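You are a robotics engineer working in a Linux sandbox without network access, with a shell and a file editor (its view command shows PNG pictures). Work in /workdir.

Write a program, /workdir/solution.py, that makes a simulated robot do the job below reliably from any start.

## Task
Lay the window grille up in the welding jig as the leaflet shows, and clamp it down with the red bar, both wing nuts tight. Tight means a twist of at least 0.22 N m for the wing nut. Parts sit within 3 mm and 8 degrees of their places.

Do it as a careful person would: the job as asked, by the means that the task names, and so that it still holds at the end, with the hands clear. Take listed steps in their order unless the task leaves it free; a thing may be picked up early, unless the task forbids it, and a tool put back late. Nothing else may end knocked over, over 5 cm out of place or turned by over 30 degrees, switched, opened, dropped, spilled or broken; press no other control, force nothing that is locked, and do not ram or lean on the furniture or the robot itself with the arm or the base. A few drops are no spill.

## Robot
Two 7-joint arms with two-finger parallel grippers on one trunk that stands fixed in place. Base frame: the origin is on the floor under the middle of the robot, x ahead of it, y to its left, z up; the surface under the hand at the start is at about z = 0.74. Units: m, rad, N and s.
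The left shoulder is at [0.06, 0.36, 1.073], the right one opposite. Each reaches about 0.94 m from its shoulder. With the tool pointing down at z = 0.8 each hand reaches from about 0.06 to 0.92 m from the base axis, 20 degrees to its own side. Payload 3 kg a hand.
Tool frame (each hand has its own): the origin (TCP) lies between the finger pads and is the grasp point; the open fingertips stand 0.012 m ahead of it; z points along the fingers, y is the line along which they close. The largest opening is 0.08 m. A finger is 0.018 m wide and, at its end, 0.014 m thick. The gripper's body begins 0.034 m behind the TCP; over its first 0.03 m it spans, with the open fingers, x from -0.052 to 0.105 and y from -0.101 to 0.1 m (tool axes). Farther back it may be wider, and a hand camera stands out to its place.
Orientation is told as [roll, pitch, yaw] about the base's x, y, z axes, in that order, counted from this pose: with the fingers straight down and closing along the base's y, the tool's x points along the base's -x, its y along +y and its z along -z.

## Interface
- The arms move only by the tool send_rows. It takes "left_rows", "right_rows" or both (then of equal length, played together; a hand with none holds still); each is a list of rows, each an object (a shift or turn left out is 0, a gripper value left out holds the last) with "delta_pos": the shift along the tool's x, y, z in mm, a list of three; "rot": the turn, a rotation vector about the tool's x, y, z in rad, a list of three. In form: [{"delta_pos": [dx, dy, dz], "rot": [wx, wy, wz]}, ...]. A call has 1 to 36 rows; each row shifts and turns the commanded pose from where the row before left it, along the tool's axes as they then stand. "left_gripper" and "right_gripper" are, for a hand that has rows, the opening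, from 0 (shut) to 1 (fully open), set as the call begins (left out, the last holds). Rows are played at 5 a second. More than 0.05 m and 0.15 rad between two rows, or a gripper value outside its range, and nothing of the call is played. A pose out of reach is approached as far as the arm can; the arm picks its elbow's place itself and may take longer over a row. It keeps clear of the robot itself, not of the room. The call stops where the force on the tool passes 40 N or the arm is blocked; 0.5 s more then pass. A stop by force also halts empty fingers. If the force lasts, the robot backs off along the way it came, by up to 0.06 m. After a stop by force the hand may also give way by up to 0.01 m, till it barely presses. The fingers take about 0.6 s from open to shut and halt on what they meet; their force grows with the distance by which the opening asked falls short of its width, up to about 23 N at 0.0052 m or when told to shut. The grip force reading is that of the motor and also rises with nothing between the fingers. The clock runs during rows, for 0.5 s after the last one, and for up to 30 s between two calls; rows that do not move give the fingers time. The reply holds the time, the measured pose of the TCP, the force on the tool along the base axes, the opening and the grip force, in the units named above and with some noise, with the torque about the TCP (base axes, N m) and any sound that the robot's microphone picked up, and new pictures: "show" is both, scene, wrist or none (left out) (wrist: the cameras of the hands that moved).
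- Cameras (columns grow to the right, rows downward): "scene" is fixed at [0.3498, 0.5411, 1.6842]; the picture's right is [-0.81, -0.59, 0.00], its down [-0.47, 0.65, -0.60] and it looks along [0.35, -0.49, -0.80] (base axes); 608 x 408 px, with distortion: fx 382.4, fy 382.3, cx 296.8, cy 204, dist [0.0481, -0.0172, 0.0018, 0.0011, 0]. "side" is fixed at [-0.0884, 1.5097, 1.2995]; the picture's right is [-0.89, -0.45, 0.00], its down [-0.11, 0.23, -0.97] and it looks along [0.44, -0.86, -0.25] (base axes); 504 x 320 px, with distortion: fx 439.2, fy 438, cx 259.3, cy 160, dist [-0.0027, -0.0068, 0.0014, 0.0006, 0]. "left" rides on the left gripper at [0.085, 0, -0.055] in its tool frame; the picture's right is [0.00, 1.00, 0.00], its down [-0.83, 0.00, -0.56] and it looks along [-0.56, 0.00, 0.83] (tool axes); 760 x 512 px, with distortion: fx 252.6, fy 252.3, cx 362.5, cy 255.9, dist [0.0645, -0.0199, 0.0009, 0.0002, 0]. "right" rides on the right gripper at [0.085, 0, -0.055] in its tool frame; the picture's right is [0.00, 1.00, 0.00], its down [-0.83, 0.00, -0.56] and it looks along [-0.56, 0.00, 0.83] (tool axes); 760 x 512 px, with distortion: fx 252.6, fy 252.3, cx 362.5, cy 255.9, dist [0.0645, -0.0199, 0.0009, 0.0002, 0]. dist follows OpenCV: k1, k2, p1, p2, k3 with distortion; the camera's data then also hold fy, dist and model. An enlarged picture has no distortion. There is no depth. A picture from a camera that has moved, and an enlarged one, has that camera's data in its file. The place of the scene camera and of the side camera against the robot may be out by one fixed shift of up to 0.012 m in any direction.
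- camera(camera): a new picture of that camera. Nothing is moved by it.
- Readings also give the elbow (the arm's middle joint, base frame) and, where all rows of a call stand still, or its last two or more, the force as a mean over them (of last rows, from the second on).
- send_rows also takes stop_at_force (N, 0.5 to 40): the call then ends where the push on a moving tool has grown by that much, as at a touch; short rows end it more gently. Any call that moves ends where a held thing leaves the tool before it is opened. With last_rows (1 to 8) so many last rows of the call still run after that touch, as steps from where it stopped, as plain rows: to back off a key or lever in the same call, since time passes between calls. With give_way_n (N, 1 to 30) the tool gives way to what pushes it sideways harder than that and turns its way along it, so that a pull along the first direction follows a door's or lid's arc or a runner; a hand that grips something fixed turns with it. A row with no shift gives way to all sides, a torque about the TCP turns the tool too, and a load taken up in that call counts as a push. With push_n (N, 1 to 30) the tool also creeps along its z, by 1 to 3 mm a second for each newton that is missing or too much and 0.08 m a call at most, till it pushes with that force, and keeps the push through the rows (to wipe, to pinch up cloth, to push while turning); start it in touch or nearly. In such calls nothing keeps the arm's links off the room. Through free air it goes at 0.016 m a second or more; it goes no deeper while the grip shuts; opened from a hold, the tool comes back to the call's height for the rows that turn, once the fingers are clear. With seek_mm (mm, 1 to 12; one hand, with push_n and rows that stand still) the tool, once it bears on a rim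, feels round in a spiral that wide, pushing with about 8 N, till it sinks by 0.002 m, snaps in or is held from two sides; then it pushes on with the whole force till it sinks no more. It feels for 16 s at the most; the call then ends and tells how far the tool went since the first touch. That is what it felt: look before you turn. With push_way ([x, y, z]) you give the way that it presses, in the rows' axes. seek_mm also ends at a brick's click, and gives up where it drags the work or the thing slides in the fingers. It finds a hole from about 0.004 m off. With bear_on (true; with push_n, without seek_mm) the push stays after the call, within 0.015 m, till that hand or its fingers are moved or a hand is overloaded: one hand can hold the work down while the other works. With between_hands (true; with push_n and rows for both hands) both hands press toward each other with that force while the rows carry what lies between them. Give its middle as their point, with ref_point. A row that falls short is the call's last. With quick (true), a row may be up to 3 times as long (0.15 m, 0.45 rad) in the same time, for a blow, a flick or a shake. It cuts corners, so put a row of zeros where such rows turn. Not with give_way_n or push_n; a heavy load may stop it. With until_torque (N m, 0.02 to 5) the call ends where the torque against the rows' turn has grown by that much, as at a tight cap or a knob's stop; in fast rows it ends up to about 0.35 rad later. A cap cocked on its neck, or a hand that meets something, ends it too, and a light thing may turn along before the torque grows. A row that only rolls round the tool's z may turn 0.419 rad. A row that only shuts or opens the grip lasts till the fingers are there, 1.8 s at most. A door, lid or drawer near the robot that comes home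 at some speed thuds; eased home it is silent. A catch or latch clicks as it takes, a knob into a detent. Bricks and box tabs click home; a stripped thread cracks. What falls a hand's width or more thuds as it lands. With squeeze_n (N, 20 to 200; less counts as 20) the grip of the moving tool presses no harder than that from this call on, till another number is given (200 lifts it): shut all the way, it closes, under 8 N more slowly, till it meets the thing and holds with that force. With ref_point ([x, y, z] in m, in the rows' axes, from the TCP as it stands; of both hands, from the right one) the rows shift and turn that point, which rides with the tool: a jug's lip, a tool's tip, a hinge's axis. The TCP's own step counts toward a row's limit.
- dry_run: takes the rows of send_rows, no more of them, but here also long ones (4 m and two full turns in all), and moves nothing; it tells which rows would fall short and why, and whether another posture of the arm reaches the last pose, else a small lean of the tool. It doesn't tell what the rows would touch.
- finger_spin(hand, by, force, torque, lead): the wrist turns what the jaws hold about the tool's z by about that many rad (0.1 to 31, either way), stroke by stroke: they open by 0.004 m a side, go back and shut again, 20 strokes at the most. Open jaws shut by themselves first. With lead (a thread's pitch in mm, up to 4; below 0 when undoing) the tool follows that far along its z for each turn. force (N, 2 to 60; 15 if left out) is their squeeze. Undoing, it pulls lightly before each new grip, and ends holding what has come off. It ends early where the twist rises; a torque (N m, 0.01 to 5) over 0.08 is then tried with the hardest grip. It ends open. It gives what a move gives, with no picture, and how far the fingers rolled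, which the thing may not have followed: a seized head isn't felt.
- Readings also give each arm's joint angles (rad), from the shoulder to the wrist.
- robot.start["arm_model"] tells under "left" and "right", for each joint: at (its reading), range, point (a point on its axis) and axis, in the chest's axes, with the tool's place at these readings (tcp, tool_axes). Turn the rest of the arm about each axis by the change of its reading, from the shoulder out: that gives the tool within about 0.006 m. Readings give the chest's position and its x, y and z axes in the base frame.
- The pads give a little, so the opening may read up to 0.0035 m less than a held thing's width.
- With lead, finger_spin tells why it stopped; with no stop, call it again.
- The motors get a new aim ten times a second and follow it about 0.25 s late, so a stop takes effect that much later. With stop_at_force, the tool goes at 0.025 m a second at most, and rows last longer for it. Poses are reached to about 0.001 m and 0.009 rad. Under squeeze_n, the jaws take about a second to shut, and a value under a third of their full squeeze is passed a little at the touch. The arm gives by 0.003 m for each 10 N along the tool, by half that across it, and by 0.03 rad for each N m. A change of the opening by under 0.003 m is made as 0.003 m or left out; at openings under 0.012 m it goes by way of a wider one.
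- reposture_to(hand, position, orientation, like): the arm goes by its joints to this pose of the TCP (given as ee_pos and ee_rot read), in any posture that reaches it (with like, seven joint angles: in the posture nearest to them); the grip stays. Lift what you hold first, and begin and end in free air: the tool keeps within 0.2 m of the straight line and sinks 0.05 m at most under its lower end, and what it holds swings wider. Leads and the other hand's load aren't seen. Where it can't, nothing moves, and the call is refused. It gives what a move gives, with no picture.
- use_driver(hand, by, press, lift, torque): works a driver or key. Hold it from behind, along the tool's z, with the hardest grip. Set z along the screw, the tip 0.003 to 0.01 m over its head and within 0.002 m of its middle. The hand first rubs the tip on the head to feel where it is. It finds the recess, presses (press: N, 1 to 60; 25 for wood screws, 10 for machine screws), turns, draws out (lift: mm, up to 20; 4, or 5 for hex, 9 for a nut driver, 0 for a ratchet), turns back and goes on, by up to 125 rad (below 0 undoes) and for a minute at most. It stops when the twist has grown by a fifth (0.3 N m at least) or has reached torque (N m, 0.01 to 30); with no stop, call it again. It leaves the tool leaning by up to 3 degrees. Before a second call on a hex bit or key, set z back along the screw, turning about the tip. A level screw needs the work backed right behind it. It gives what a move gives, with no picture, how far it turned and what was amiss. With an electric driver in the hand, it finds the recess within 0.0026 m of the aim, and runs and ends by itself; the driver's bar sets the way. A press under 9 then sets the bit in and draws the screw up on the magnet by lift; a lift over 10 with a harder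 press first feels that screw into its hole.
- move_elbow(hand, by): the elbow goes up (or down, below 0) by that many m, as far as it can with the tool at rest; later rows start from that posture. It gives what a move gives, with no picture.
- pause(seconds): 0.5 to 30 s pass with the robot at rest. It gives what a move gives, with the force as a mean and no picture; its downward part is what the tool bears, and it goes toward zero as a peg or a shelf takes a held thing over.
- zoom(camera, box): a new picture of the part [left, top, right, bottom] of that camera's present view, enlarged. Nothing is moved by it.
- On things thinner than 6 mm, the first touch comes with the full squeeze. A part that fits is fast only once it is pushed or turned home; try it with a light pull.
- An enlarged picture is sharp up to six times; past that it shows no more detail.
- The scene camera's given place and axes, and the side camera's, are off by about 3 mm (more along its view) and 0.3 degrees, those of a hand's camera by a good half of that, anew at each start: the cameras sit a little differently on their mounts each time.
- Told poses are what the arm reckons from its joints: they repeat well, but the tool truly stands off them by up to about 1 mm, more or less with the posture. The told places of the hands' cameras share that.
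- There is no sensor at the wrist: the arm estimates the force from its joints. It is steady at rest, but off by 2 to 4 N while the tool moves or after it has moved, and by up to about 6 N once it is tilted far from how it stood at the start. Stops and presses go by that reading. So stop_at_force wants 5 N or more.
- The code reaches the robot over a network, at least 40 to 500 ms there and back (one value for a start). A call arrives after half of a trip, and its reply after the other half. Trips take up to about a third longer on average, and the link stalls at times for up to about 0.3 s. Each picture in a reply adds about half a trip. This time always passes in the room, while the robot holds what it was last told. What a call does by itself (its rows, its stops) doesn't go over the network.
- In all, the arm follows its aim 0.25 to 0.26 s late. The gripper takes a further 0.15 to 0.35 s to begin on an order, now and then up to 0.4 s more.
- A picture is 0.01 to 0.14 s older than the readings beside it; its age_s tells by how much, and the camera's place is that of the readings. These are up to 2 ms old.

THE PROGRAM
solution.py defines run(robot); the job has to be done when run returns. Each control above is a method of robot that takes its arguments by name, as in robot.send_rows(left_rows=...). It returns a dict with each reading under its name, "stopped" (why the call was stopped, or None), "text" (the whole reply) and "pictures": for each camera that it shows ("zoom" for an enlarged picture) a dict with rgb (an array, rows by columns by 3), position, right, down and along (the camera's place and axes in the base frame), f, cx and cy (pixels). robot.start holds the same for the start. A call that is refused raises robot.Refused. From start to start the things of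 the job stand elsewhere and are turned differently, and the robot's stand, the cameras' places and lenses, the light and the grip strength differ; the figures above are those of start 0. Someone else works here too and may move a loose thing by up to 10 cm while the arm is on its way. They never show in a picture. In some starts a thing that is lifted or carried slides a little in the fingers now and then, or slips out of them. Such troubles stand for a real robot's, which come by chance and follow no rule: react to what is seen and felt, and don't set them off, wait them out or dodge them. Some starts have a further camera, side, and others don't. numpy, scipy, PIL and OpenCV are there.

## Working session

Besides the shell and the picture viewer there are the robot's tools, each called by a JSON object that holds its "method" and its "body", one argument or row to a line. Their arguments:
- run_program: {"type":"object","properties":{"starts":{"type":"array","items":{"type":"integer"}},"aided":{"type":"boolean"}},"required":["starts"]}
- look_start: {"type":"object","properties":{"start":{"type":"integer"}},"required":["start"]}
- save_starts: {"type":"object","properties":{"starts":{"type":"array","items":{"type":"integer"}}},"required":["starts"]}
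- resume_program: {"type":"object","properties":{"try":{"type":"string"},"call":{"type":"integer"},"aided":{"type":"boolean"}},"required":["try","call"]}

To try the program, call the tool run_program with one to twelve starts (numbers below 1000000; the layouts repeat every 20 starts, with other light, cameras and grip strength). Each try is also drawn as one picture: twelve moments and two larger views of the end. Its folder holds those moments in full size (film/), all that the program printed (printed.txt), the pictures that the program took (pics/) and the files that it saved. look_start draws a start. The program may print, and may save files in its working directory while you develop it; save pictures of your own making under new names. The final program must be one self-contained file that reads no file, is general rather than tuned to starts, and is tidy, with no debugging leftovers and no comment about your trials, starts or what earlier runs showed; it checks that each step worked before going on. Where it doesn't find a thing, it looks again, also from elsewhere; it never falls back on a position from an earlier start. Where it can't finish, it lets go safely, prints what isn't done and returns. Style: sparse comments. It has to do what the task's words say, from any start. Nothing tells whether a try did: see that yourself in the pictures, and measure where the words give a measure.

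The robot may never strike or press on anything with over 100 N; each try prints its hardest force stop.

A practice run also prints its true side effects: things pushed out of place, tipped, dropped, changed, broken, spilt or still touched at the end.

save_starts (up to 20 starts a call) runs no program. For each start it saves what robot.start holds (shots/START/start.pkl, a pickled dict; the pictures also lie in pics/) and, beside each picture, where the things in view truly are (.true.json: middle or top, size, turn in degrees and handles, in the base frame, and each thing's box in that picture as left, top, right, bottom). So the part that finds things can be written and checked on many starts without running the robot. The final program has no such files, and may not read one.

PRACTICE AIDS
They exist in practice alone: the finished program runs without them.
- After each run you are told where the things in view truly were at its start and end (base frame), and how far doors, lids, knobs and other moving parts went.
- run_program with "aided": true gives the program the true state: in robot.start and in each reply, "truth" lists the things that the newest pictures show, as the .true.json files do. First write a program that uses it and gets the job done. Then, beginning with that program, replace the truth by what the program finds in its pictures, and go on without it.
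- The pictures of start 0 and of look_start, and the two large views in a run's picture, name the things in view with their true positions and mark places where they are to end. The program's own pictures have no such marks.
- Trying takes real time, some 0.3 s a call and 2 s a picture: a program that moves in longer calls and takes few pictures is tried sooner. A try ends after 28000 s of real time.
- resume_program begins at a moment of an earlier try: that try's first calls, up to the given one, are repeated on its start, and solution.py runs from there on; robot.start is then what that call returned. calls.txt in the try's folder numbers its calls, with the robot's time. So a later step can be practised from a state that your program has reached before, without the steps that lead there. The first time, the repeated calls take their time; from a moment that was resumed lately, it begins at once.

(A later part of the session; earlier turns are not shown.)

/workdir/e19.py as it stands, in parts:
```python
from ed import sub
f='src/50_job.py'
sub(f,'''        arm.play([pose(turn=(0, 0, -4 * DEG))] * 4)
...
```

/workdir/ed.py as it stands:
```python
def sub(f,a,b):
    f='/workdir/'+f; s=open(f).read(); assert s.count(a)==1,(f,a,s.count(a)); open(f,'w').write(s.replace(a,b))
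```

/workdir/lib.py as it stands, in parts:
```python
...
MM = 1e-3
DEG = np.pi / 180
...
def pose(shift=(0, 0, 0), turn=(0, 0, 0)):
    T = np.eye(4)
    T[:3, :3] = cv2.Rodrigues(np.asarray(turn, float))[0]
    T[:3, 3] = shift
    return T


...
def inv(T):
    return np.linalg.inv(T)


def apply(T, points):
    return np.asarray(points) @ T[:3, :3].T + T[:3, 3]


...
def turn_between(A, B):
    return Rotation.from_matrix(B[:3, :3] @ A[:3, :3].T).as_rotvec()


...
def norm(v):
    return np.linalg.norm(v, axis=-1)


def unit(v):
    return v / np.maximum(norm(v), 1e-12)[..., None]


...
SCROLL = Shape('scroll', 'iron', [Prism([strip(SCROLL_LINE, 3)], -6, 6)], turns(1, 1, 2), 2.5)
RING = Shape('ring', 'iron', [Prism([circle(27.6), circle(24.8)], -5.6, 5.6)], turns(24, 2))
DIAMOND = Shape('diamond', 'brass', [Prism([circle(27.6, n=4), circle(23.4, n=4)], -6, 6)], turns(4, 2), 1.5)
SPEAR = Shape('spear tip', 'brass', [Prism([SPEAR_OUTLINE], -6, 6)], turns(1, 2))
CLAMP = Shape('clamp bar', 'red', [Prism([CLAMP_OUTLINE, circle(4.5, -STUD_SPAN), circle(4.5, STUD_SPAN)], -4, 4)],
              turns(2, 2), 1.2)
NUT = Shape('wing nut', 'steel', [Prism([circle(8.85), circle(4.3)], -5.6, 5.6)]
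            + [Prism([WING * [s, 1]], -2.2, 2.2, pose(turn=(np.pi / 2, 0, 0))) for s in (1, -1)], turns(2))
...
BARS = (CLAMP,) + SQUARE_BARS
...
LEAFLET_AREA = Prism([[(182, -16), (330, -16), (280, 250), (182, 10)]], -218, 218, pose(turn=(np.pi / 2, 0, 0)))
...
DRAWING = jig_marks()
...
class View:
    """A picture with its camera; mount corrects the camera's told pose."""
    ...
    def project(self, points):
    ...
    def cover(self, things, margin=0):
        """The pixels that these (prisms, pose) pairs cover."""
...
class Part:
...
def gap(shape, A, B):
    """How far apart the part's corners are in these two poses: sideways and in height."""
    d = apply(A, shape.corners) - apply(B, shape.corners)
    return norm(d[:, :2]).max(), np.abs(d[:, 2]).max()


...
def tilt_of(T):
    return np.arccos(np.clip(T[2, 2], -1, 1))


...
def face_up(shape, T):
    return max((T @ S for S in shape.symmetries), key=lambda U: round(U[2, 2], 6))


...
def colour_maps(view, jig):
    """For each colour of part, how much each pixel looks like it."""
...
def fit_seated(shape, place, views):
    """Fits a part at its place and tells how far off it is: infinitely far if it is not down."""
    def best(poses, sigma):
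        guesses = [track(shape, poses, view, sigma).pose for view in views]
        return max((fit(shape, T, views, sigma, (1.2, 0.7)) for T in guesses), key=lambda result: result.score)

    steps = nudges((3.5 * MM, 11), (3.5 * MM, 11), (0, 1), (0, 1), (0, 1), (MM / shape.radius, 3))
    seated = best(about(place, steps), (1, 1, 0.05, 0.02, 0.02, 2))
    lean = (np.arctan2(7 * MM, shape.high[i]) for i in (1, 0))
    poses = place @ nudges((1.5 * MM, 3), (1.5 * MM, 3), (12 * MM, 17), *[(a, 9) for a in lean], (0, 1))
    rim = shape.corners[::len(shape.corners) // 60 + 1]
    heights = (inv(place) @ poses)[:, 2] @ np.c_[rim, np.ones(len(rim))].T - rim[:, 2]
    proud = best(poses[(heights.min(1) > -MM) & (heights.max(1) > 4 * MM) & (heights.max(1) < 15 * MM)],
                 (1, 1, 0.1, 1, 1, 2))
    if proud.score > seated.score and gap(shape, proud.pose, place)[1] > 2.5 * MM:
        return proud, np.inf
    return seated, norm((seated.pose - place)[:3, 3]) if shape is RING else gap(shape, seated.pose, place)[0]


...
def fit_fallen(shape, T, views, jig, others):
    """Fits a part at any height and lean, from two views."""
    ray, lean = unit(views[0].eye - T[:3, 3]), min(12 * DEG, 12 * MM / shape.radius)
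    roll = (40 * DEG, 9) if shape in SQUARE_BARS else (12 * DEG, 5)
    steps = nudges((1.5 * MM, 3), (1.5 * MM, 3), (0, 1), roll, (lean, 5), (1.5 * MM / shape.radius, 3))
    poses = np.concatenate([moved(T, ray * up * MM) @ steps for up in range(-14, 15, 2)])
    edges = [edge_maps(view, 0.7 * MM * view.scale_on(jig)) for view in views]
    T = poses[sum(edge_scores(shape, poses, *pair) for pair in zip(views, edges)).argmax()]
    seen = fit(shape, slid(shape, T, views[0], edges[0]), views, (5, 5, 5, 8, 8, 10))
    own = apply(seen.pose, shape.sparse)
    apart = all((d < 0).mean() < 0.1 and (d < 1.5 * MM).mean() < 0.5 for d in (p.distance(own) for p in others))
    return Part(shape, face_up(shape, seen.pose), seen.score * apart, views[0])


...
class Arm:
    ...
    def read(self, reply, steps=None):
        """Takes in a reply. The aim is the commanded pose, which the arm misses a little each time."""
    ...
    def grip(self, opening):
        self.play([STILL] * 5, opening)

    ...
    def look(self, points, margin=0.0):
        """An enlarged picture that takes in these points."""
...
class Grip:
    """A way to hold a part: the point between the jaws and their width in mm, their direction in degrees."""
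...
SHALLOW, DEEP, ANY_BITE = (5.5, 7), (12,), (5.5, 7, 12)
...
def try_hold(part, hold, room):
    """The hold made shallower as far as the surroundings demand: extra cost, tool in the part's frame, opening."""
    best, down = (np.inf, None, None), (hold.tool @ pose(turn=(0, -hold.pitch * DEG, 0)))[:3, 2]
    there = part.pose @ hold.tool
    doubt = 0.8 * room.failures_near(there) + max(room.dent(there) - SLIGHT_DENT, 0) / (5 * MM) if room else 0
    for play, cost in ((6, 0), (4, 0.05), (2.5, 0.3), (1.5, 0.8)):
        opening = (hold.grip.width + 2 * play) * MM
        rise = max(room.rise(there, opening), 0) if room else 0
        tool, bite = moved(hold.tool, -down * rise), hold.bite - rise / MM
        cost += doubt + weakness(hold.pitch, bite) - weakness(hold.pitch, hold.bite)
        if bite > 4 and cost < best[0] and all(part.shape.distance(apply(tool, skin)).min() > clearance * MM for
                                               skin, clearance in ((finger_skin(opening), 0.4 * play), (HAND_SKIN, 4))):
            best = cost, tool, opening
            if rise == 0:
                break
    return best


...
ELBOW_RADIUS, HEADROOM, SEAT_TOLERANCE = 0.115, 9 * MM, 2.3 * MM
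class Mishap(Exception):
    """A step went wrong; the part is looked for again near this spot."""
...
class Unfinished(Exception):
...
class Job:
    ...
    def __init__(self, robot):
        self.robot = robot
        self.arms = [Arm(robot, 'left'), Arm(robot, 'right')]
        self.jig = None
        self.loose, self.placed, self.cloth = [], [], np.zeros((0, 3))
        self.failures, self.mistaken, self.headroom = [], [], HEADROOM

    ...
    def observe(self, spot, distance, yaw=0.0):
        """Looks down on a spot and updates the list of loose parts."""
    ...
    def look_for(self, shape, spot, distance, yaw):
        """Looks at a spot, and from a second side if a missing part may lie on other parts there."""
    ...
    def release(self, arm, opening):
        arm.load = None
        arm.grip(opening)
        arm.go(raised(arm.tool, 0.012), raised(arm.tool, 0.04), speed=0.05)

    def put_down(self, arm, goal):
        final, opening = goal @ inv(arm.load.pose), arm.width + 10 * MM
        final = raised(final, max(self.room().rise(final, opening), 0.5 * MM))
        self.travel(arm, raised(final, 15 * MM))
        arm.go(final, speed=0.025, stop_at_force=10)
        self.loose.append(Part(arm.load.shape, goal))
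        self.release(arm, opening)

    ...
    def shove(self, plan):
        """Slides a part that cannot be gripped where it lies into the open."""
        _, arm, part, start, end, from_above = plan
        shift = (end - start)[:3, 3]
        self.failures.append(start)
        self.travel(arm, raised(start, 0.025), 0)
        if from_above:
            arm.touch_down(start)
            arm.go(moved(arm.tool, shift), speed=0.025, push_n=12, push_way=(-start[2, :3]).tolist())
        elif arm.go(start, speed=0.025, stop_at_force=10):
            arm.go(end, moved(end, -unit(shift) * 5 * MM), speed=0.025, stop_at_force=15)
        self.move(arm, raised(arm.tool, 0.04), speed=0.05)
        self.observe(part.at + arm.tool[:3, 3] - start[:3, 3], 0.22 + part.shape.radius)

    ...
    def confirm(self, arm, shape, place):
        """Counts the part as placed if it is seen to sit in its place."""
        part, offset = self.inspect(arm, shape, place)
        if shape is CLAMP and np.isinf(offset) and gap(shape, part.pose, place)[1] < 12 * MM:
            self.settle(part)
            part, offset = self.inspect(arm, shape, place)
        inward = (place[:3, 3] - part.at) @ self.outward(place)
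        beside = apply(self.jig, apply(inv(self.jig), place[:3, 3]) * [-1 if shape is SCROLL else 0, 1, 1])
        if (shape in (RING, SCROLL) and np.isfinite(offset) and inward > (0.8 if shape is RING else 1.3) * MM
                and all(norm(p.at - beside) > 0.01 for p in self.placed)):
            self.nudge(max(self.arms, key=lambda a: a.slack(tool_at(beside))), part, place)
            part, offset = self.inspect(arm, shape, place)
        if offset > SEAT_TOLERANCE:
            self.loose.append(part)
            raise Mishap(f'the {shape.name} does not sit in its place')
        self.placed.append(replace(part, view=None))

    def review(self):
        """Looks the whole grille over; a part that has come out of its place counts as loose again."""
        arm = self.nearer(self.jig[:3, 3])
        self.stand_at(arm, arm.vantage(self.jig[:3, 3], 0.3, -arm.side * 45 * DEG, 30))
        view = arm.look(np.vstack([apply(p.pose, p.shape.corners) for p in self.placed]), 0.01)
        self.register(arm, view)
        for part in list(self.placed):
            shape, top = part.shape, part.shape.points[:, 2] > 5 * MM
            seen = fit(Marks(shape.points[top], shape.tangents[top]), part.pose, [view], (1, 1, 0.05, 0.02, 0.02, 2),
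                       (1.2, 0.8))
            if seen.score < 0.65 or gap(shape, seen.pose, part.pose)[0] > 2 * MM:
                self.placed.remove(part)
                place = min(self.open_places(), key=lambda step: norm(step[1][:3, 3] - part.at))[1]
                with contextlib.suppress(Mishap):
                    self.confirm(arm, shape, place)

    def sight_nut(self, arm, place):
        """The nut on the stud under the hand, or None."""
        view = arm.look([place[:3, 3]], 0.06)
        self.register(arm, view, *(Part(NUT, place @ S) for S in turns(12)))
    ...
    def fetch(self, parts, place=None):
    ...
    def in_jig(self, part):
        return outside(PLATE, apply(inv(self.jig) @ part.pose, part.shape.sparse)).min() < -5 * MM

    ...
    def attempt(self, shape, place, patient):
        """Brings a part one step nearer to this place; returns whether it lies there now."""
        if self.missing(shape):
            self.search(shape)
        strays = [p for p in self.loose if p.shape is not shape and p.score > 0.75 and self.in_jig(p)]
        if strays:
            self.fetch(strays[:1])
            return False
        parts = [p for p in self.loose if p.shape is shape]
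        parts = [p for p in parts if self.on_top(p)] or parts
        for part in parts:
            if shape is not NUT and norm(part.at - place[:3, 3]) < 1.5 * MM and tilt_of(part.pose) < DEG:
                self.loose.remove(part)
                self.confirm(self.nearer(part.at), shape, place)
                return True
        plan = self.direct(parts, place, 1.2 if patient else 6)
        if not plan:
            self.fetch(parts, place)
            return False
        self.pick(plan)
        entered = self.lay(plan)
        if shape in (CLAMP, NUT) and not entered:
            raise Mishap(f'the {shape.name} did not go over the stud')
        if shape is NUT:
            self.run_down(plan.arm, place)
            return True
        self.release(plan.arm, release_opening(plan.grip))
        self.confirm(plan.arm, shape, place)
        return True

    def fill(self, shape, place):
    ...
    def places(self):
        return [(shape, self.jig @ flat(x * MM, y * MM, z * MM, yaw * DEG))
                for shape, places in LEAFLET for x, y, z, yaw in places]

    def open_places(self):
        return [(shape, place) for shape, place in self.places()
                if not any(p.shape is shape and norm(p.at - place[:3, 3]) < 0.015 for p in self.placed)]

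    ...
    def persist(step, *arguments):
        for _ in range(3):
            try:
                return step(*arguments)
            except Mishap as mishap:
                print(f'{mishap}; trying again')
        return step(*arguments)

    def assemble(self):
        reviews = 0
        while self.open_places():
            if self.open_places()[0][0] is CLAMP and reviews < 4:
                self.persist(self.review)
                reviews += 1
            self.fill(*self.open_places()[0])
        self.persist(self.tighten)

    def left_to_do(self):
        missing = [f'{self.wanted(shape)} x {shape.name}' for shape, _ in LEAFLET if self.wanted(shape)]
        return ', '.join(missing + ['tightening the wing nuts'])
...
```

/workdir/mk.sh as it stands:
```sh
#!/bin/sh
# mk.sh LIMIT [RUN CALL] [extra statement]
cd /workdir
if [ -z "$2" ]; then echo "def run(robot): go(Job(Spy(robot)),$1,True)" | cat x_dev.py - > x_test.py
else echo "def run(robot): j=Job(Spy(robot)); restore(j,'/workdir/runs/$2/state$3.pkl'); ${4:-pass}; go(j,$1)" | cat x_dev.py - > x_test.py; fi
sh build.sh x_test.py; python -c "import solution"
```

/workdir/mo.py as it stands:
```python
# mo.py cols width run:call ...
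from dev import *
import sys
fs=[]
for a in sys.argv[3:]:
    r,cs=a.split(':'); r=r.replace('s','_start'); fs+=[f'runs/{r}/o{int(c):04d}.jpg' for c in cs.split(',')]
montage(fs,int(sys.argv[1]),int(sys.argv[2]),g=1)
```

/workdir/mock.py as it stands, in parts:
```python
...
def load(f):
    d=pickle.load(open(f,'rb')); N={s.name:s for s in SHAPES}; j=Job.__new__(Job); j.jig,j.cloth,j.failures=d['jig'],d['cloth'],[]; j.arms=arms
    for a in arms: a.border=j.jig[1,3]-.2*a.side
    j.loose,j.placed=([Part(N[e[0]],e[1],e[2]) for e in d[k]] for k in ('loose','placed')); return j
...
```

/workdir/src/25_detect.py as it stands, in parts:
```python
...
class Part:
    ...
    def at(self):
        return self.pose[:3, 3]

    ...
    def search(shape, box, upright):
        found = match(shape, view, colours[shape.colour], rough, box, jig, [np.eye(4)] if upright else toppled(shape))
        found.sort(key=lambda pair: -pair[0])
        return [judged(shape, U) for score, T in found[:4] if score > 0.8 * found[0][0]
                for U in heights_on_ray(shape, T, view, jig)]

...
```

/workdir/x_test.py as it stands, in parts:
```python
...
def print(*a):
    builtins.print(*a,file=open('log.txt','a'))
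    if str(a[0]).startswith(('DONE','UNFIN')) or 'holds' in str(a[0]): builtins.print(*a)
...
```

```bash
cd /workdir; sed -n 1,40p src/40_plan.py; sed -n 5,27p src/25_detect.py; sed -n 352,362p src/25_detect.py; sed -n 377,419p src/25_detect.py; python mo.py 3 500 044s150:17,101,105,321,323,327; cat runs/0{28,30,31,32,33,44}_*/log.txt | python -c "
import sys,re,collections
c=collections.defaultdict(list); cur=None
for l in sys.stdin:
    m=re.search(r'pick . c\S+ at.* t(\d+) (g\S+) o\d+ tcp(\d+) p(\S+)',l)
    if m:
        cur=None
        if m[2] in('g0/0/16',): cur=[abs(int(float(m[4]))),int(m[3]),None,'ok']; c[(cur[0],cur[1]>12)].append(cur)
    elif cur:
        g=re.search(r'grip ([\d.]+)',l)
        if g and cur[2] is None: cur[2]=float(g[1])
        elif 'trying again' in l: cur[3]=l.split(';')[0][-12:]; cur=None
        elif '==' in l or 'lower' in l or 'observe' in l: cur=None
for k in sorted(c): print(k,dict(collections.Counter((None if x[2] is None else round(x[2]/2.5)*2.5,x[3]) for x in c[k])))
"
```

```text
# ---------------------------------------------------------------- planning

@dataclass
class Grip:
    """A way to hold a part: the point between the jaws and their width in mm, their direction in degrees."""
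    point: tuple
    angle: float
    width: float
    cost: float = 0.0
    firm: bool = True
    above: float = 6.0
    bites: tuple = (12,)


def wall_grips(line, cost):
    points, tangents = along_line(line * MM, 8 * MM, closed=False)
    return [Grip((*p / MM, 0), np.arctan2(t[1], t[0]) / DEG + 90, 3, cost + norm(p) / 0.03, firm=False)
            for p, t in zip(points, tangents)]


def bar_grips(shape):
    _, half_width, half_height = shape.high / MM
    bites = (12, 10) if shape is RAIL else (12,)
    return [Grip((x, 0, 0), 90, 2 * half_width, min((x / 30) ** 2, 3 + abs(x) / 20), abs(x) < 45, half_height, bites)
            for x in np.arange(-60, 61, 6)]


SHALLOW, DEEP, ANY_BITE = (5.5, 7), (12,), (5.5, 7, 12)
GRIPS = {shape: bar_grips(shape) for shape in BARS} | {
    SCROLL: [Grip((0, 2.3, 0), 90, 51.5, bites=SHALLOW), Grip((0, -8.5, 0), 0, 16)] + wall_grips(SCROLL_LINE, 1),
    RING: [Grip((0, 0, 0), a, 56, bites=SHALLOW) for a in range(0, 180, 20)] + wall_grips(circle(26), 1),
    DIAMOND: [Grip((0, 0, 0), a, 39, bites=ANY_BITE) for a in (45, 135)]
    + [Grip((12.75 * i, 12.75 * j, 0), 45 * i * j, 3, 1.5, firm=False) for i in (1, -1) for j in (1, -1)],
    SPEAR: [Grip((x, 0, 0), a, width, cost, bites=ANY_BITE) for x, a, width, cost in
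            [(0, 59, 20.6, 0), (0, 121, 20.6, 0), (0, 90, 24, 0.8), (-17, 90, 12, 0.5), (0, 0, 40, 1)]],
    NUT: [Grip((0, 0, 10), 0, 40, above=3), Grip((0, 0, 0), 90, 18, 1.5, firm=False)],
}
FINGER_SKINS = [finger.skin(4.5 * MM) for finger in FINGERS]
ENOUGH_COLOUR = {'iron': 0.75, 'red': 0.7, 'brass': 0.55, 'steel': 0.4}


@dataclass(eq=False)
class Part:
    shape: Shape
    pose: np.ndarray
    score: float = 1.0
    view: View = None

    @property
    def at(self):
        return self.pose[:3, 3]

    @property
    def merit(self):
        """A part seen aslant is more easily mistaken."""
        return self.score - 0.6 * (1 - unit(self.view.eye - self.at)[2]) if self.view else 0.0

    def distance(self, points):
        return self.shape.distance(apply(inv(self.pose), points))


def likeness(shape, T, view, colours):
    """How well the part's colour and texture show where it would lie, from 0 to 1."""
    pixels = view.project(apply(T, shape.sparse))
    shown = view.shows(pixels)
    if shown.mean() < 0.85 or (shape in SQUARE_BARS and (ripple(T, view) > 0.06) != (shape is TWISTED)):
        return 0.0
    if shape in (RAIL, PLAIN) and not has_length(shape, T, view, colours['iron']):
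        return 0.0
    return min(sample(colours[shape.colour], pixels[None, shown]).mean() / ENOUGH_COLOUR[shape.colour], 1) ** 2


def find_parts(view, jig, known=(), placed=(), shapes=SHAPES):
    """The loose parts in a view from above. Known ones are looked for where they were first."""
    colours = colour_maps(view, jig)
    spread = MM * view.scale_on(jig)
    rough, fine, parts, searched = edge_maps(view, 1.3 * spread), edge_maps(view, 0.5 * spread), [], set()

    def judged(shape, T):
        steps = nudges((2 * MM, 7), (2 * MM, 7), (0, 1), (0, 1), (0, 1), (1.6 * MM / shape.radius, 5))
        T = best_of(shape, about(T, steps), view, fine)
        if shape in BARS:
            T = slid(shape, T, view, fine)
        else:
            steps = nudges((1.5 * MM, 3), (1.5 * MM, 3), (0, 1), (10 * DEG, 5), (10 * DEG, 5), (0, 1))
            T = best_of(shape, about(T, steps), view, fine)
        result = fit_resting(shape, T, view, jig, [*parts, *placed])
        score = result.score * likeness(shape, result.pose, view, colours)
        return Part(shape, face_up(shape, result.pose), score, view)

    def accept(candidates):
        for part in sorted(candidates, key=lambda p: -p.score * p.shape.radius ** 0.4):
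            own = apply(part.pose, part.shape.sparse)
            if part.score > 0.6 and all((p.distance(own) < MM).mean() < 0.1 for p in [*parts, *placed]):
                parts.append(part)

    def search(shape, box, upright):
        found = match(shape, view, colours[shape.colour], rough, box, jig, [np.eye(4)] if upright else toppled(shape))
        found.sort(key=lambda pair: -pair[0])
        return [judged(shape, U) for score, T in found[:4] if score > 0.8 * found[0][0]
                for U in heights_on_ray(shape, T, view, jig)]

    accept([judged(p.shape, p.pose) for p in known if view.shows(view.project(p.at))])
    for upright, colour in itertools.product((True, True, False), ('red', 'iron', 'brass', 'steel')):
        taken = view.cover([(p.shape.prisms, p.pose) for p in [*parts, *placed]], round(4 * spread))
        for box, extent in patches(view, (colours[colour] > 0.5) & (taken == 0), jig):
            if (upright, colour, box) not in searched:
                searched.add((upright, colour, box))
                accept([part for shape in shapes
                        if shape.colour == colour and extent > shape.radius * (0.7 if shape is NUT else 1.3)
                        and (upright or (toppled(shape) and extent < 4 * shape.radius))
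                        for part in search(shape, box, upright)])
    return parts


(0, False) {(15.0, 'ok'): 96, (15.0, ' the fingers'): 3, (None, 'where it was'): 4, (None, 'e the scroll'): 7, (15.0, 'DROPPED'): 6, (None, 'another grip'): 2}
(5, False) {(15.0, 'ok'): 9}
(20, True) {(None, 'where it was'): 1, (10.0, 'ok'): 1}
(25, True) {(10.0, 'as it should'): 1, (10.0, ' the fingers'): 1}
(30, True) {(10.0, 'ok'): 2, (10.0, ' the fingers'): 2}
(31, True) {(10.0, 'ok'): 1}
(32, True) {(10.0, 'ok'): 1}
(35, False) {(12.5, 'ok'): 1}
(40, False) {(10.0, 'ok'): 1}
```

View /workdir/v/a.png

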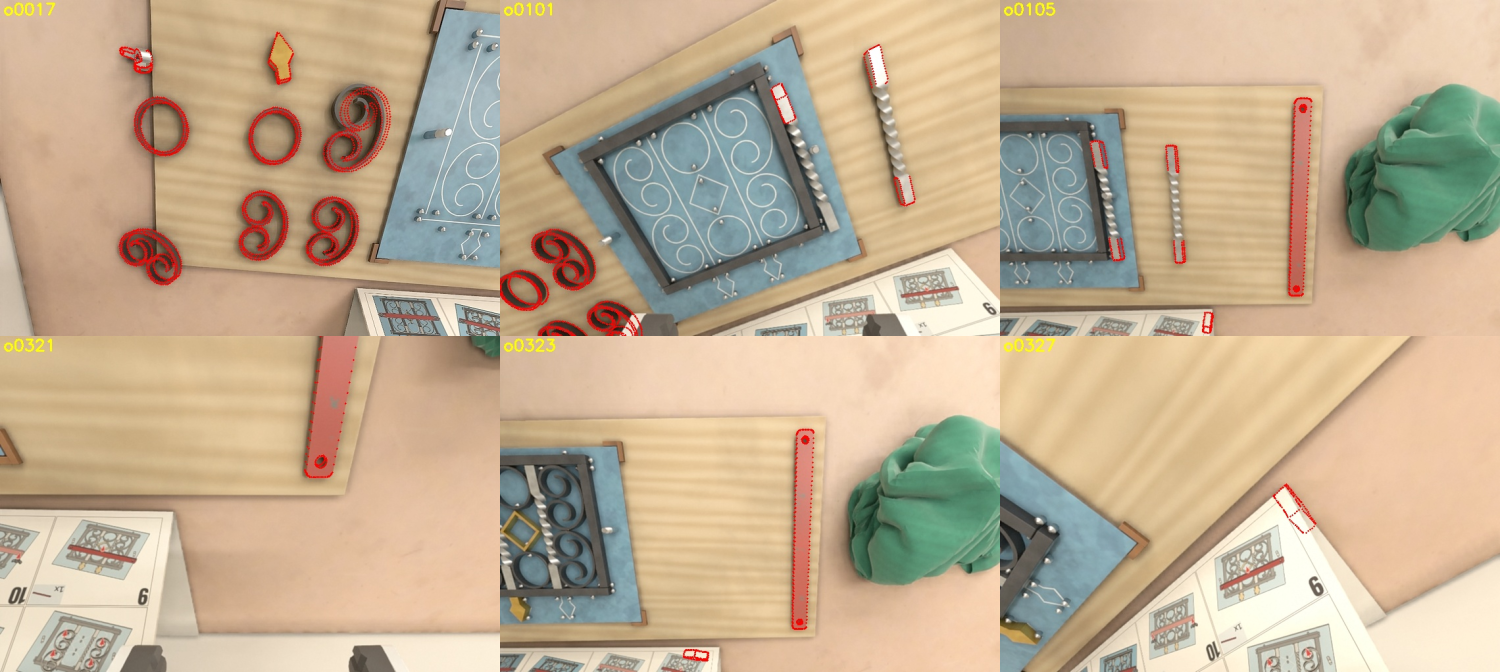

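```bash
cd /workdir; export OMP_NUM_THREADS=1; sed -n 68,116p src/25_detect.py; cat > t21.py <<'EOF'
import sys,glob,pickle
from lib import *
ims=[]
for a in sys.argv[1:]:
    run,n=a.split(':'); run=run.replace('s','_start')
    p=pickle.load(open(f'runs/{run}/o{int(n):04d}.pkl','rb')); v=View(p); v.hidden=p['hidden']; jig=p['jig']
    c=colour_maps(v,jig)['brass']; m=v.cover([([LEAFLET_AREA],jig)],0)
    im=v.rgb.astype(np.uint8)[:,:,::-1].copy(); im[cv2.Canny(np.uint8(m>0)*255,50,100)>0]=(0,0,255)
    ims.append(cv2.resize(np.vstack([im,np.dstack([np.uint8(c*255)]*3)]),(400,540),interpolation=cv2.INTER_AREA))
cv2.imwrite('v/a.png',np.hstack(ims))
EOF
python t21.py 044s150:17 044s150:101 044s150:323 044s150:327; cat test_detect.py | head -40
```

```text
def ramp(values, low, high):
    return np.clip((values - low) / (high - low), 0, 1)


def is_blue(log):
    return (log[..., 2] - log[..., 0] > 0.15) & (log[..., 1] - log[..., 0] > 0.1) & (log[..., 2] - log[..., 1] > -0.02)


def is_green(log):
    return (log[..., 1] - log[..., 0] > 0.2) & (log[..., 1] - log[..., 2] > 0.06)


def colour_maps(view, jig):
    """For each colour of part, how much each pixel looks like it."""
    scale = view.scale_on(jig)

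    def square(size):
        return np.ones((int(size * scale) | 1,) * 2, np.uint8)

    def without(extremes, layer, size):
        return cv2.morphologyEx(cv2.GaussianBlur(layer, (0, 0), 2), extremes, square(size))

    red, yellow, light = view.log[..., 0] - view.log[..., 1], view.log[..., 1] - view.log[..., 2], view.log.max(2)
    blue, cloth = is_blue(view.log), cv2.dilate(is_green(view.log).astype(np.uint8), square(3 * MM)) > 0
    free = (view.hidden == 0) & ~cloth & (view.cover([([LEAFLET_AREA], jig)]) == 0)
    v, u = (index[::37] for index in np.nonzero(free & ~blue))
    on_table = outside(BOARD, apply(inv(jig), view.on_level(np.c_[u, v], jig[2, 3] + BOARD_TOP))) > 0
    warm = red + yellow
    wood = max(np.percentile(np.r_[yellow[v, u] + 0.12 * on_table, 0.3], 60), 0.25)
    table = max(np.percentile(np.r_[warm[v, u] - 0.12 * ~on_table, 0.35], 60), 0.22)
    light = np.where(cloth, np.median(light), light)
    darker = without(cv2.MORPH_CLOSE, light, 0.07) - light
    plain = ramp(red, -0.2, -0.1) * ramp(red, 0.36, 0.24) * ramp(yellow, wood + 0.1, wood - 0.05)
    cooler, on_plate = without(cv2.MORPH_CLOSE, warm, 0.04) - warm, cv2.dilate(blue.astype(np.uint8), square(0.04))
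    grey = np.maximum(ramp(cooler, 0.08, 0.2), on_plate)
    grey = grey * plain * ramp(warm - table, -0.04, -0.14) * ramp(warm - table, -0.58, -0.48)
    grey = cv2.morphologyEx(grey.astype(np.float32), cv2.MORPH_OPEN, square(2 * MM))
    around = cv2.medianBlur(view.rgb[::6, ::6].mean(2).astype(np.uint8), int(0.015 * scale) | 1)
    glare = view.log.mean(2) - np.log(cv2.resize(around, tuple(view.size)) + 20.0)
    dull = plain * ramp(-glare, 0.08, 0.16) * ramp(cooler, 0.03, 0.08) * ramp(warm, -0.05, 0.05) * (1 - on_plate)
    maps = {'iron': np.maximum(plain * ramp(darker, 0.25, 0.55), grey),
            'steel': np.maximum(grey, 0.55 * dull) * ramp(darker, 1.0, 0.7) * (view.cover([(POSTS, jig)], 2) == 0),
            'brass': np.maximum(ramp(yellow, wood + 0.08, wood + 0.18),
                                ramp(glare, 0.1, 0.2) * ramp(light, 5.42, 5.52) * ramp(yellow, 0.0, 0.06)),
            'red': ramp(red - without(cv2.MORPH_OPEN, red, 0.05), 0.04, 0.09) * ramp(red - yellow, 0.06, 0.15)}
    return {colour: (m * free).astype(np.float32) for colour, m in maps.items()}


@functools.lru_cache(3)
from dev import *
from lib import *
import glob,sys
from multiprocessing import Pool
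cv2.setNumThreads(1)
np.set_printoptions(precision=1,suppress=True,linewidth=200)
def one(f):
    d=ld(f); G=d['G']; t0=time.time(); s=f[14:16]; hit=set(); ims=[]
    for h,ks in (('l',['l1']),('r',['r1','r2'])):
        v=View(d[h+'0']); v.hidden=d[h+'0']['hidden']; j=fit_jig(v,*plate_in([v],.756,MM)); jig=j.pose
        for k in ks:
            v=View(d[k]); v.hidden=d[k]['hidden']
            for p in find_parts(v,jig):
                c=[(norm(p.at-jig[:3,3]-t['centre']+G),i) for i,t in enumerate(d['T']) if p.shape.name in t['name']]
                if p.shape is NUT: s+=f' nut{p.score:.2f}/t{tilt_of(p.pose)/DEG:.0f}'+str((apply(inv(jig),p.at)*1000).round().astype(int)); continue
                e,i=min(c); dt=abs(tilt_of(p.pose)/DEG-d['T'][i]['tilt'])
                if e<.004: hit.add(i)
                if e>.004 or dt>4 or p.score<.75: s+=f' [{k} {p.shape.name} s{p.score:.2f} e{e*1000:.1f} dt{dt:.0f}]'
    return s+' MISSED '+str([t['name'] for i,t in enumerate(d['T']) if i not in hit])+f' {time.time()-t0:.0f}s'
for r in Pool(2).imap(one,sorted(glob.glob('runs/006_*/data.pkl'))): print(r,flush=True)
```

View /workdir/v/a.png

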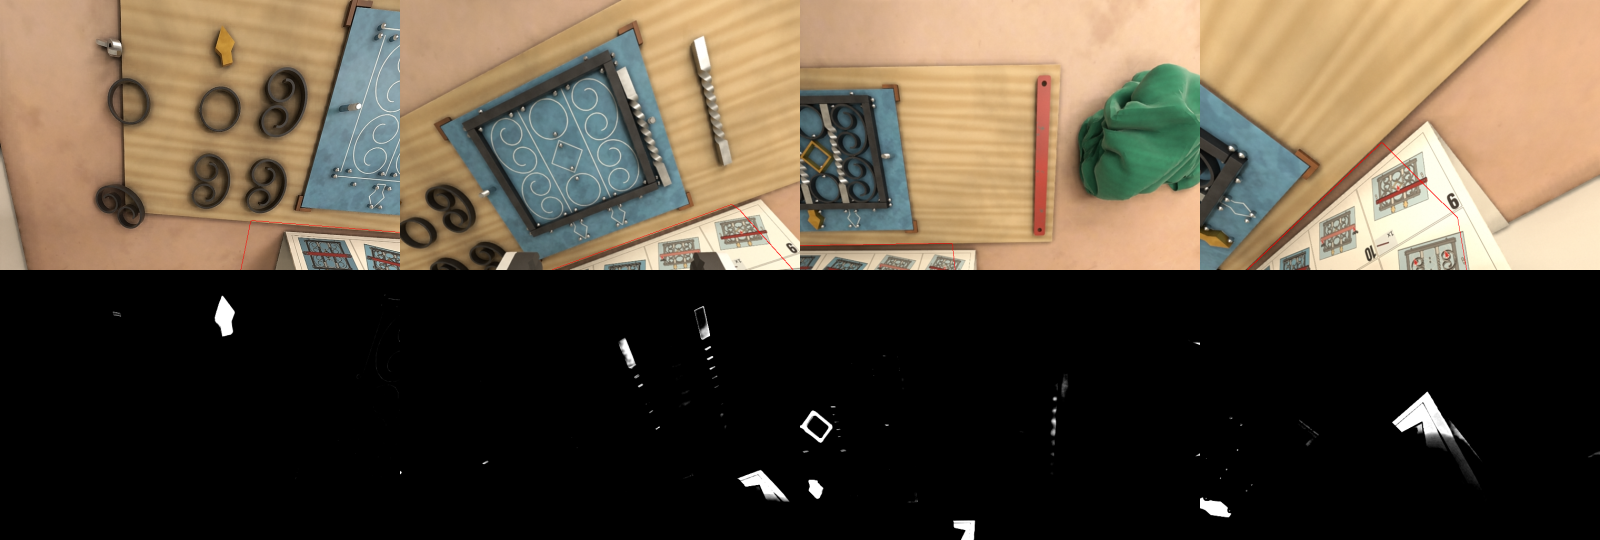

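```bash
cd /workdir; export OMP_NUM_THREADS=1; grep -n "LEAFLET_" src/*.py | cut -c1-170; cat > t22.py <<'EOF'
import sys,glob,pickle
from lib import *
rows={}
for r in sorted(glob.glob('runs/0[234][0-9]_start*')):
    L=int(r.split('start')[1])%20; ims=[]
    for f in sorted(glob.glob(r+'/o00[012]*.pkl')):
        p=pickle.load(open(f,'rb'))
        if 'jig' not in p or len(ims)>2: continue
        v=View(p); x,y=np.mgrid[.165:.215:.001,-.35:.35:.001]
        u=v.project(apply(p['jig'],np.stack([x,y,0*x-.012],-1).reshape(-1,3))).reshape(*x.shape,2).astype(np.float32)
        ims.append(cv2.remap(v.rgb.astype(np.uint8)[:,:,::-1].copy(),u[...,0],u[...,1],1))
    if len(ims)==3:
        im=np.hstack([ims[2][:,:350],ims[0][:,350:]]).copy()
        for k in (-218,218): cv2.line(im,(350+k,0),(350+k,50),(0,0,255))
        cv2.putText(im,f'L{L}',(300,20),0,.6,(0,0,255),2); rows[L]=im
R=[rows[k] for k in sorted(rows)]; R+=[R[0]*0]*(len(R)%2)
cv2.imwrite('v/a.png',np.hstack([np.vstack(R[:len(R)//2]),np.vstack(R[len(R)//2:])]))
EOF
python t22.py
```

```text
src/10_shapes.py:288:LEAFLET_FOOT, LEAFLET_HALF_WIDTH = 185 * MM, 212 * MM
src/10_shapes.py:291:LEAFLET_AREA = Prism([[(182, -16), (330, -16), (280, 250), (182, 10)]], -218, 218, pose(turn=(np.pi / 2, 0, 0)))
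src/25_detect.py:92:    free = (view.hidden == 0) & ~cloth & (view.cover([([LEAFLET_AREA], jig)]) == 0)
src/40_plan.py:75:        leaflet = np.minimum(3 * (q[:, 0] - LEAFLET_FOOT), 0.3) * (np.abs(q[:, 1]) < LEAFLET_HALF_WIDTH)
```

View /workdir/v/a.png

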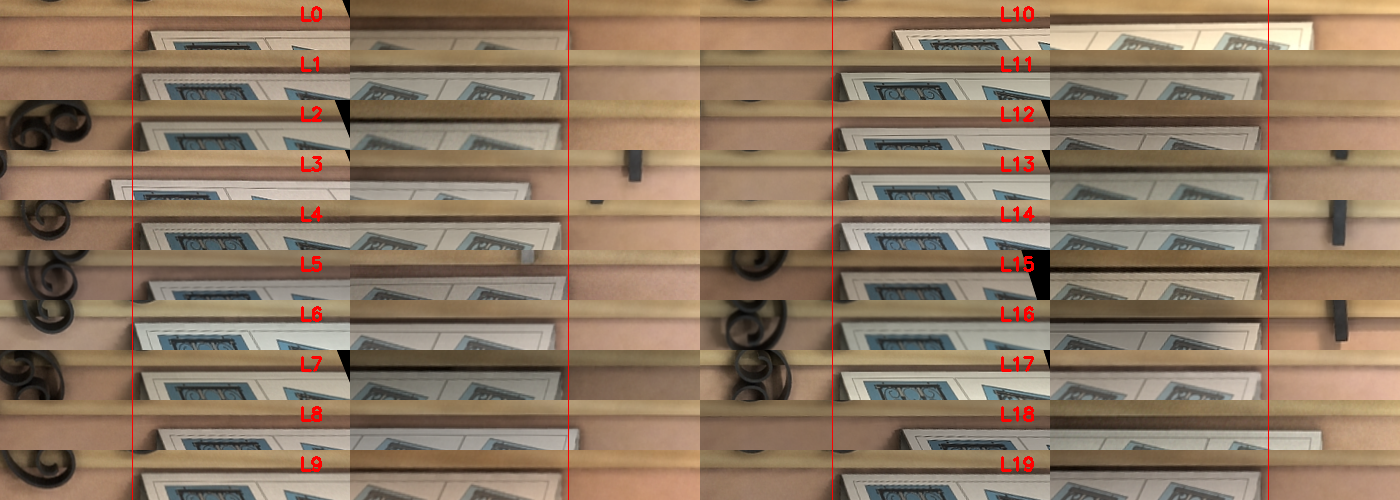

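```bash
cd /workdir && cat > e20.py <<'EOF'
from ed import sub
f='src/50_job.py'
sub('src/10_shapes.py',"(182, 10)]], -218, 218,","(182, 10)]], -276, 243,")
sub('src/25_detect.py',"""    return seated, norm((seated.pose - place)[:3, 3]) if shape is RING else gap(shape, seated.pose, place)[0]
""","""    if shape in BARS:
        return seated, gap(shape, seated.pose, place)[0]
    turn = 0 if shape is RING else norm(turn_between(seated.pose, place))
    return seated, max(norm((seated.pose - place)[:3, 3]), turn / (8 * DEG) * 3 * MM)
""")
sub('src/25_detect.py',"""    return Part(shape, face_up(shape, seen.pose), seen.score * apart, views[0])""",
"""    new = all(norm(p.at - seen.pose[:3, 3]) > 8 * MM for p in others if p.shape is shape)
    return Part(shape, face_up(shape, seen.pose), seen.score * apart * new, views[0])""")
sub('src/25_detect.py','''        """A part seen aslant is more easily mistaken."""
        return self.score - 0.6 * (1 - unit(self.view.eye - self.at)[2]) if self.view else 0.0
''','''        """A part seen aslant or on its edge is more easily mistaken."""
        on_edge = self.shape in (DIAMOND, SPEAR) and tilt_of(self.pose) > 45 * DEG
        return self.score - 0.6 * (1 - unit(self.view.eye - self.at)[2]) - 0.15 * on_edge if self.view else 0.0
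''')
sub('src/40_plan.py',"GRIPS = {shape","BY_THE_CURLS = Grip((0, -8.5, 0), 0, 16)\nGRIPS = {shape")
sub('src/40_plan.py',"bites=SHALLOW), Grip((0, -8.5, 0), 0, 16)]","bites=SHALLOW), BY_THE_CURLS]")
sub('src/40_plan.py',"(5 * MM) if room else 0\n","(5 * MM) if room else 0\n    doubt += 0.7 * (hold.grip is BY_THE_CURLS and abs(hold.pitch) > 10)\n")
sub(f,"""        arm.load = None
        arm.grip(opening)
""","""        \"\"\"Opens the fingers, but not so far that they wedge inside the part, and lifts them.\"\"\"
        arm.load, held = None, arm.width
        arm.grip(opening)
        if arm.width < opening - 1.5 * MM:
            arm.grip((held + arm.width) / 2)
""")
sub(f,"""        final, opening = goal @ inv(arm.load.pose), arm.width + 10 * MM
""","""        final, opening = goal @ inv(arm.load.pose), arm.width + (4.5 if arm.load.shape is SCROLL else 10) * MM
""")
sub(f,"""        shift = (end - start)[:3, 3]
        self.failures.append(start)
""","""        shift = (end - start)[:3, 3]
        self.observe(part.at, 0.22 + part.shape.radius)
        if all(norm(p.at - part.at) > 5 * MM for p in self.loose if p.shape is part.shape):
            raise Mishap(f'the {part.shape.name} is not where it was')
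        self.failures.append(start)
""")
sub(f,"""            self.loose.append(part)
            raise Mishap(f'the {shape.name} does not sit in its place')""","""            self.loose.append(part)
            self.misfits.append(part)
            raise Mishap(f'the {shape.name} does not sit in its place')""")
sub(f,"""        view = arm.look(np.vstack([apply(p.pose, p.shape.corners) for p in self.placed]), 0.01)
""","""        view = arm.look(apply(self.jig, DRAWING.points), 0.02)
""")
sub(f,"""                with contextlib.suppress(Mishap):
                    self.confirm(arm, shape, place)
""","""                try:
                    self.confirm(arm, shape, place)
                except Mishap:
                    self.look_for(shape, part.at, 0.22 + shape.radius, 0)
""")
sub(f,'''        """Brings a part one step nearer to this place; returns whether it lies there now."""''',
'''        """Brings a part one step nearer to this place; returns whether another place comes next."""''')
sub(f,"""        strays = [p for p in self.loose if p.shape is not shape and p.score > 0.75 and self.in_jig(p)]
        if strays:
            self.fetch(strays[:1])
            return False
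""","""        blocked = len(self.misfits) > 1 and shape is not CLAMP
        strays = [p for p in self.loose if self.in_jig(p) and (blocked if p.shape is shape else p.score > 0.75)]
        if strays:
            self.fetch([max(strays, key=lambda p: p.at[2])])
            return False
        if blocked:
            self.misfits, count = [], len(self.placed)
            self.review()
            return len(self.placed) < count
""")
sub(f,"""            if shape is not NUT and norm(part.at - place[:3, 3]) < 1.5 * MM and tilt_of(part.pose) < DEG:
""","""            there = norm(part.at - place[:3, 3]) < 1.5 * MM and tilt_of(part.pose) < DEG
            if there and shape is not NUT and part not in self.misfits:
""")
s=open(f).read().replace("self.failures, self.mistaken, self.headroom = [], [], HEADROOM","self.failures, self.mistaken, self.misfits, self.headroom = [], [], [], HEADROOM"); open(f,'w').write(s)
sub(f,"""        reviews = 0
        while self.open_places():
            if self.open_places()[0][0] is CLAMP and reviews < 4:
                self.persist(self.review)
                reviews += 1
            self.fill(*self.open_places()[0])
        self.persist(self.tighten)
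""","""        reviews = 0
        for _ in range(2 * len(self.places())):
            if not self.open_places():
                return self.persist(self.tighten)
            if self.open_places()[0][0] is CLAMP and reviews < 4:
                self.persist(self.review)
                reviews += 1
            self.fill(*self.open_places()[0])
        raise Unfinished('parts keep coming out of their places')
""")
EOF
python e20.py && sh mk.sh 40 044_start149 229 "j.loose=[p for p in j.loose if p.shape is not SCROLL]; Spy.n+=59" && OMP_NUM_THREADS=1 python -c "
from lib import *
print(apply(LEAFLET_AREA.pose,[0,0,-.276]) if hasattr(LEAFLET_AREA,'pose') else vars(LEAFLET_AREA).keys())" ; python t21.py 044s150:17 044s150:101 044s150:323 044s150:327
```

```text
dict_keys(['loops', 'z0', 'z1', 'frame', 'sharp', 'into', 'low', 'high', 'field'])
```

View /workdir/v/a.png

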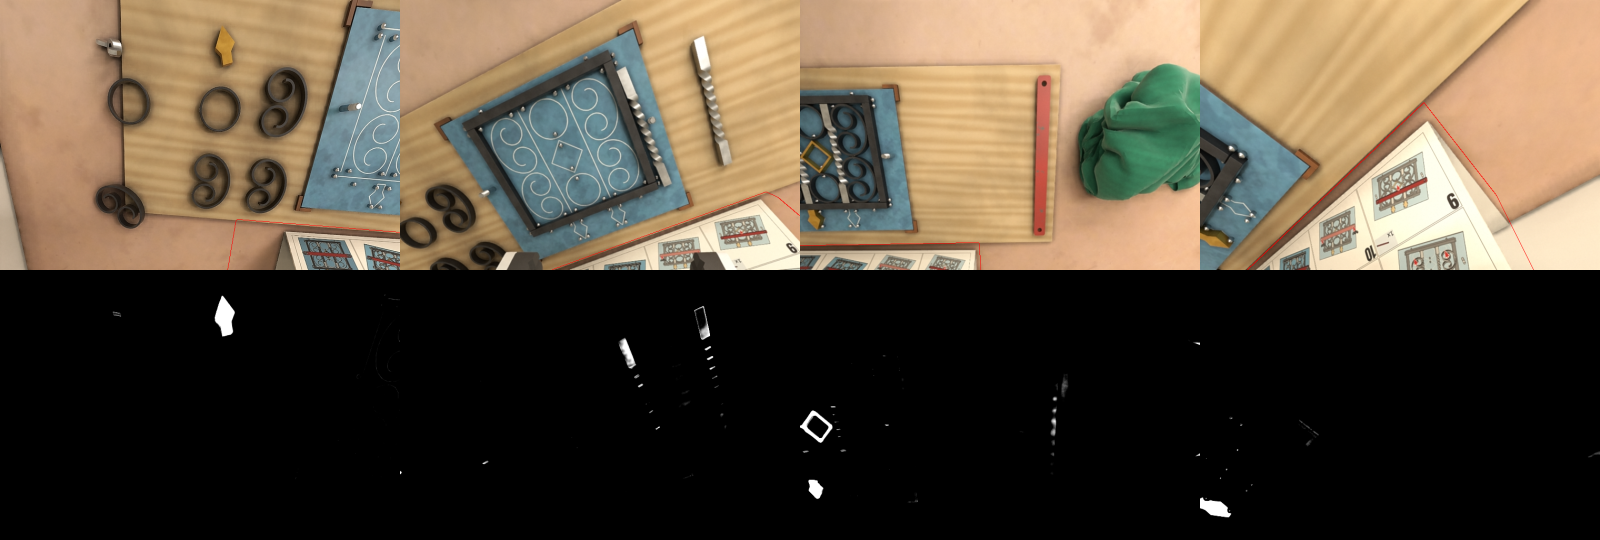

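{"method": "resume_program", "body": {
  "try": "044_start149",
  "call": 288
}}

```text
start 149: the program ran to its end; ended at 2027 s after 381 calls; force stops 0; side effects: none; picture: runs/045_start149/film.png
truly, at the start (base frame, m): long rail middle [0.746, 0.294, 0.756], turned 95.0 degrees; long rail middle [0.775, 0.337, 0.756], turned -90.0 degrees; plain bar middle [0.775, 0.229, 0.756], turned -90.0 degrees; plain bar middle [0.8, 0.419, 0.746], turned -90.0 degrees; twisted bar middle [0.775, 0.157, 0.756], turned -90.0 degrees; twisted bar middle [0.775, 0.193, 0.756], turned -90.0 degrees; iron scroll middle [0.873, -0.235, 0.756], turned -90.0 degrees; iron scroll middle [0.912, -0.342, 0.756], turned 128.0 degrees; iron scroll middle [0.907, -0.463, 0.754], turned 4.0 degrees; iron scroll middle [0.759, -0.235, 0.756], turned -90.0 degrees; iron ring middle [0.773, -0.321, 0.756], turned -90.0 degrees; iron ring middle [0.806, -0.444, 0.756], turned 15.0 degrees; brass diamond middle [0.551, -0.152, 0.746], turned -112.0 degrees; brass spear tip middle [0.606, -0.376, 0.751], turned -16.0 degrees; brass spear tip middle [0.569, -0.238, 0.746], turned 114.0 degrees; clamp bar middle [0.775, 0.377, 0.754], turned -90.0 degrees
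truly, at the end (base frame, m): long rail middle [0.666, -0.025, 0.762], turned 0.0 degrees; long rail middle [0.848, -0.025, 0.762], turned -180.0 degrees; plain bar middle [0.757, -0.129, 0.762], turned 90.0 degrees; plain bar middle [0.757, 0.079, 0.762], turned -90.0 degrees; twisted bar middle [0.757, -0.06, 0.762], turned 90.0 degrees; twisted bar middle [0.757, 0.009, 0.762], turned -90.0 degrees; iron scroll middle [0.715, -0.094, 0.762], turned 90.0 degrees; iron scroll middle [0.715, 0.044, 0.762], turned -90.0 degrees; iron scroll middle [0.799, 0.044, 0.762], turned -90.0 degrees; iron scroll middle [0.8, -0.095, 0.762], turned 90.0 degrees; iron ring middle [0.7, -0.025, 0.762], turned -134.0 degrees; iron ring middle [0.814, -0.025, 0.762], turned -28.0 degrees; brass diamond middle [0.757, -0.025, 0.762], turned -90.0 degrees; brass spear tip middle [0.875, 0.01, 0.762], turned -91.0 degrees; brass spear tip middle [0.875, -0.059, 0.762], turned -90.0 degrees; clamp bar middle [0.757, -0.025, 0.772], turned -180.0 degrees
the right wing nut holds 0.32 N m
the left wing nut holds 0.83 N m
DONE 669 mishaps 3 elbow 0.176 cpu 70
```

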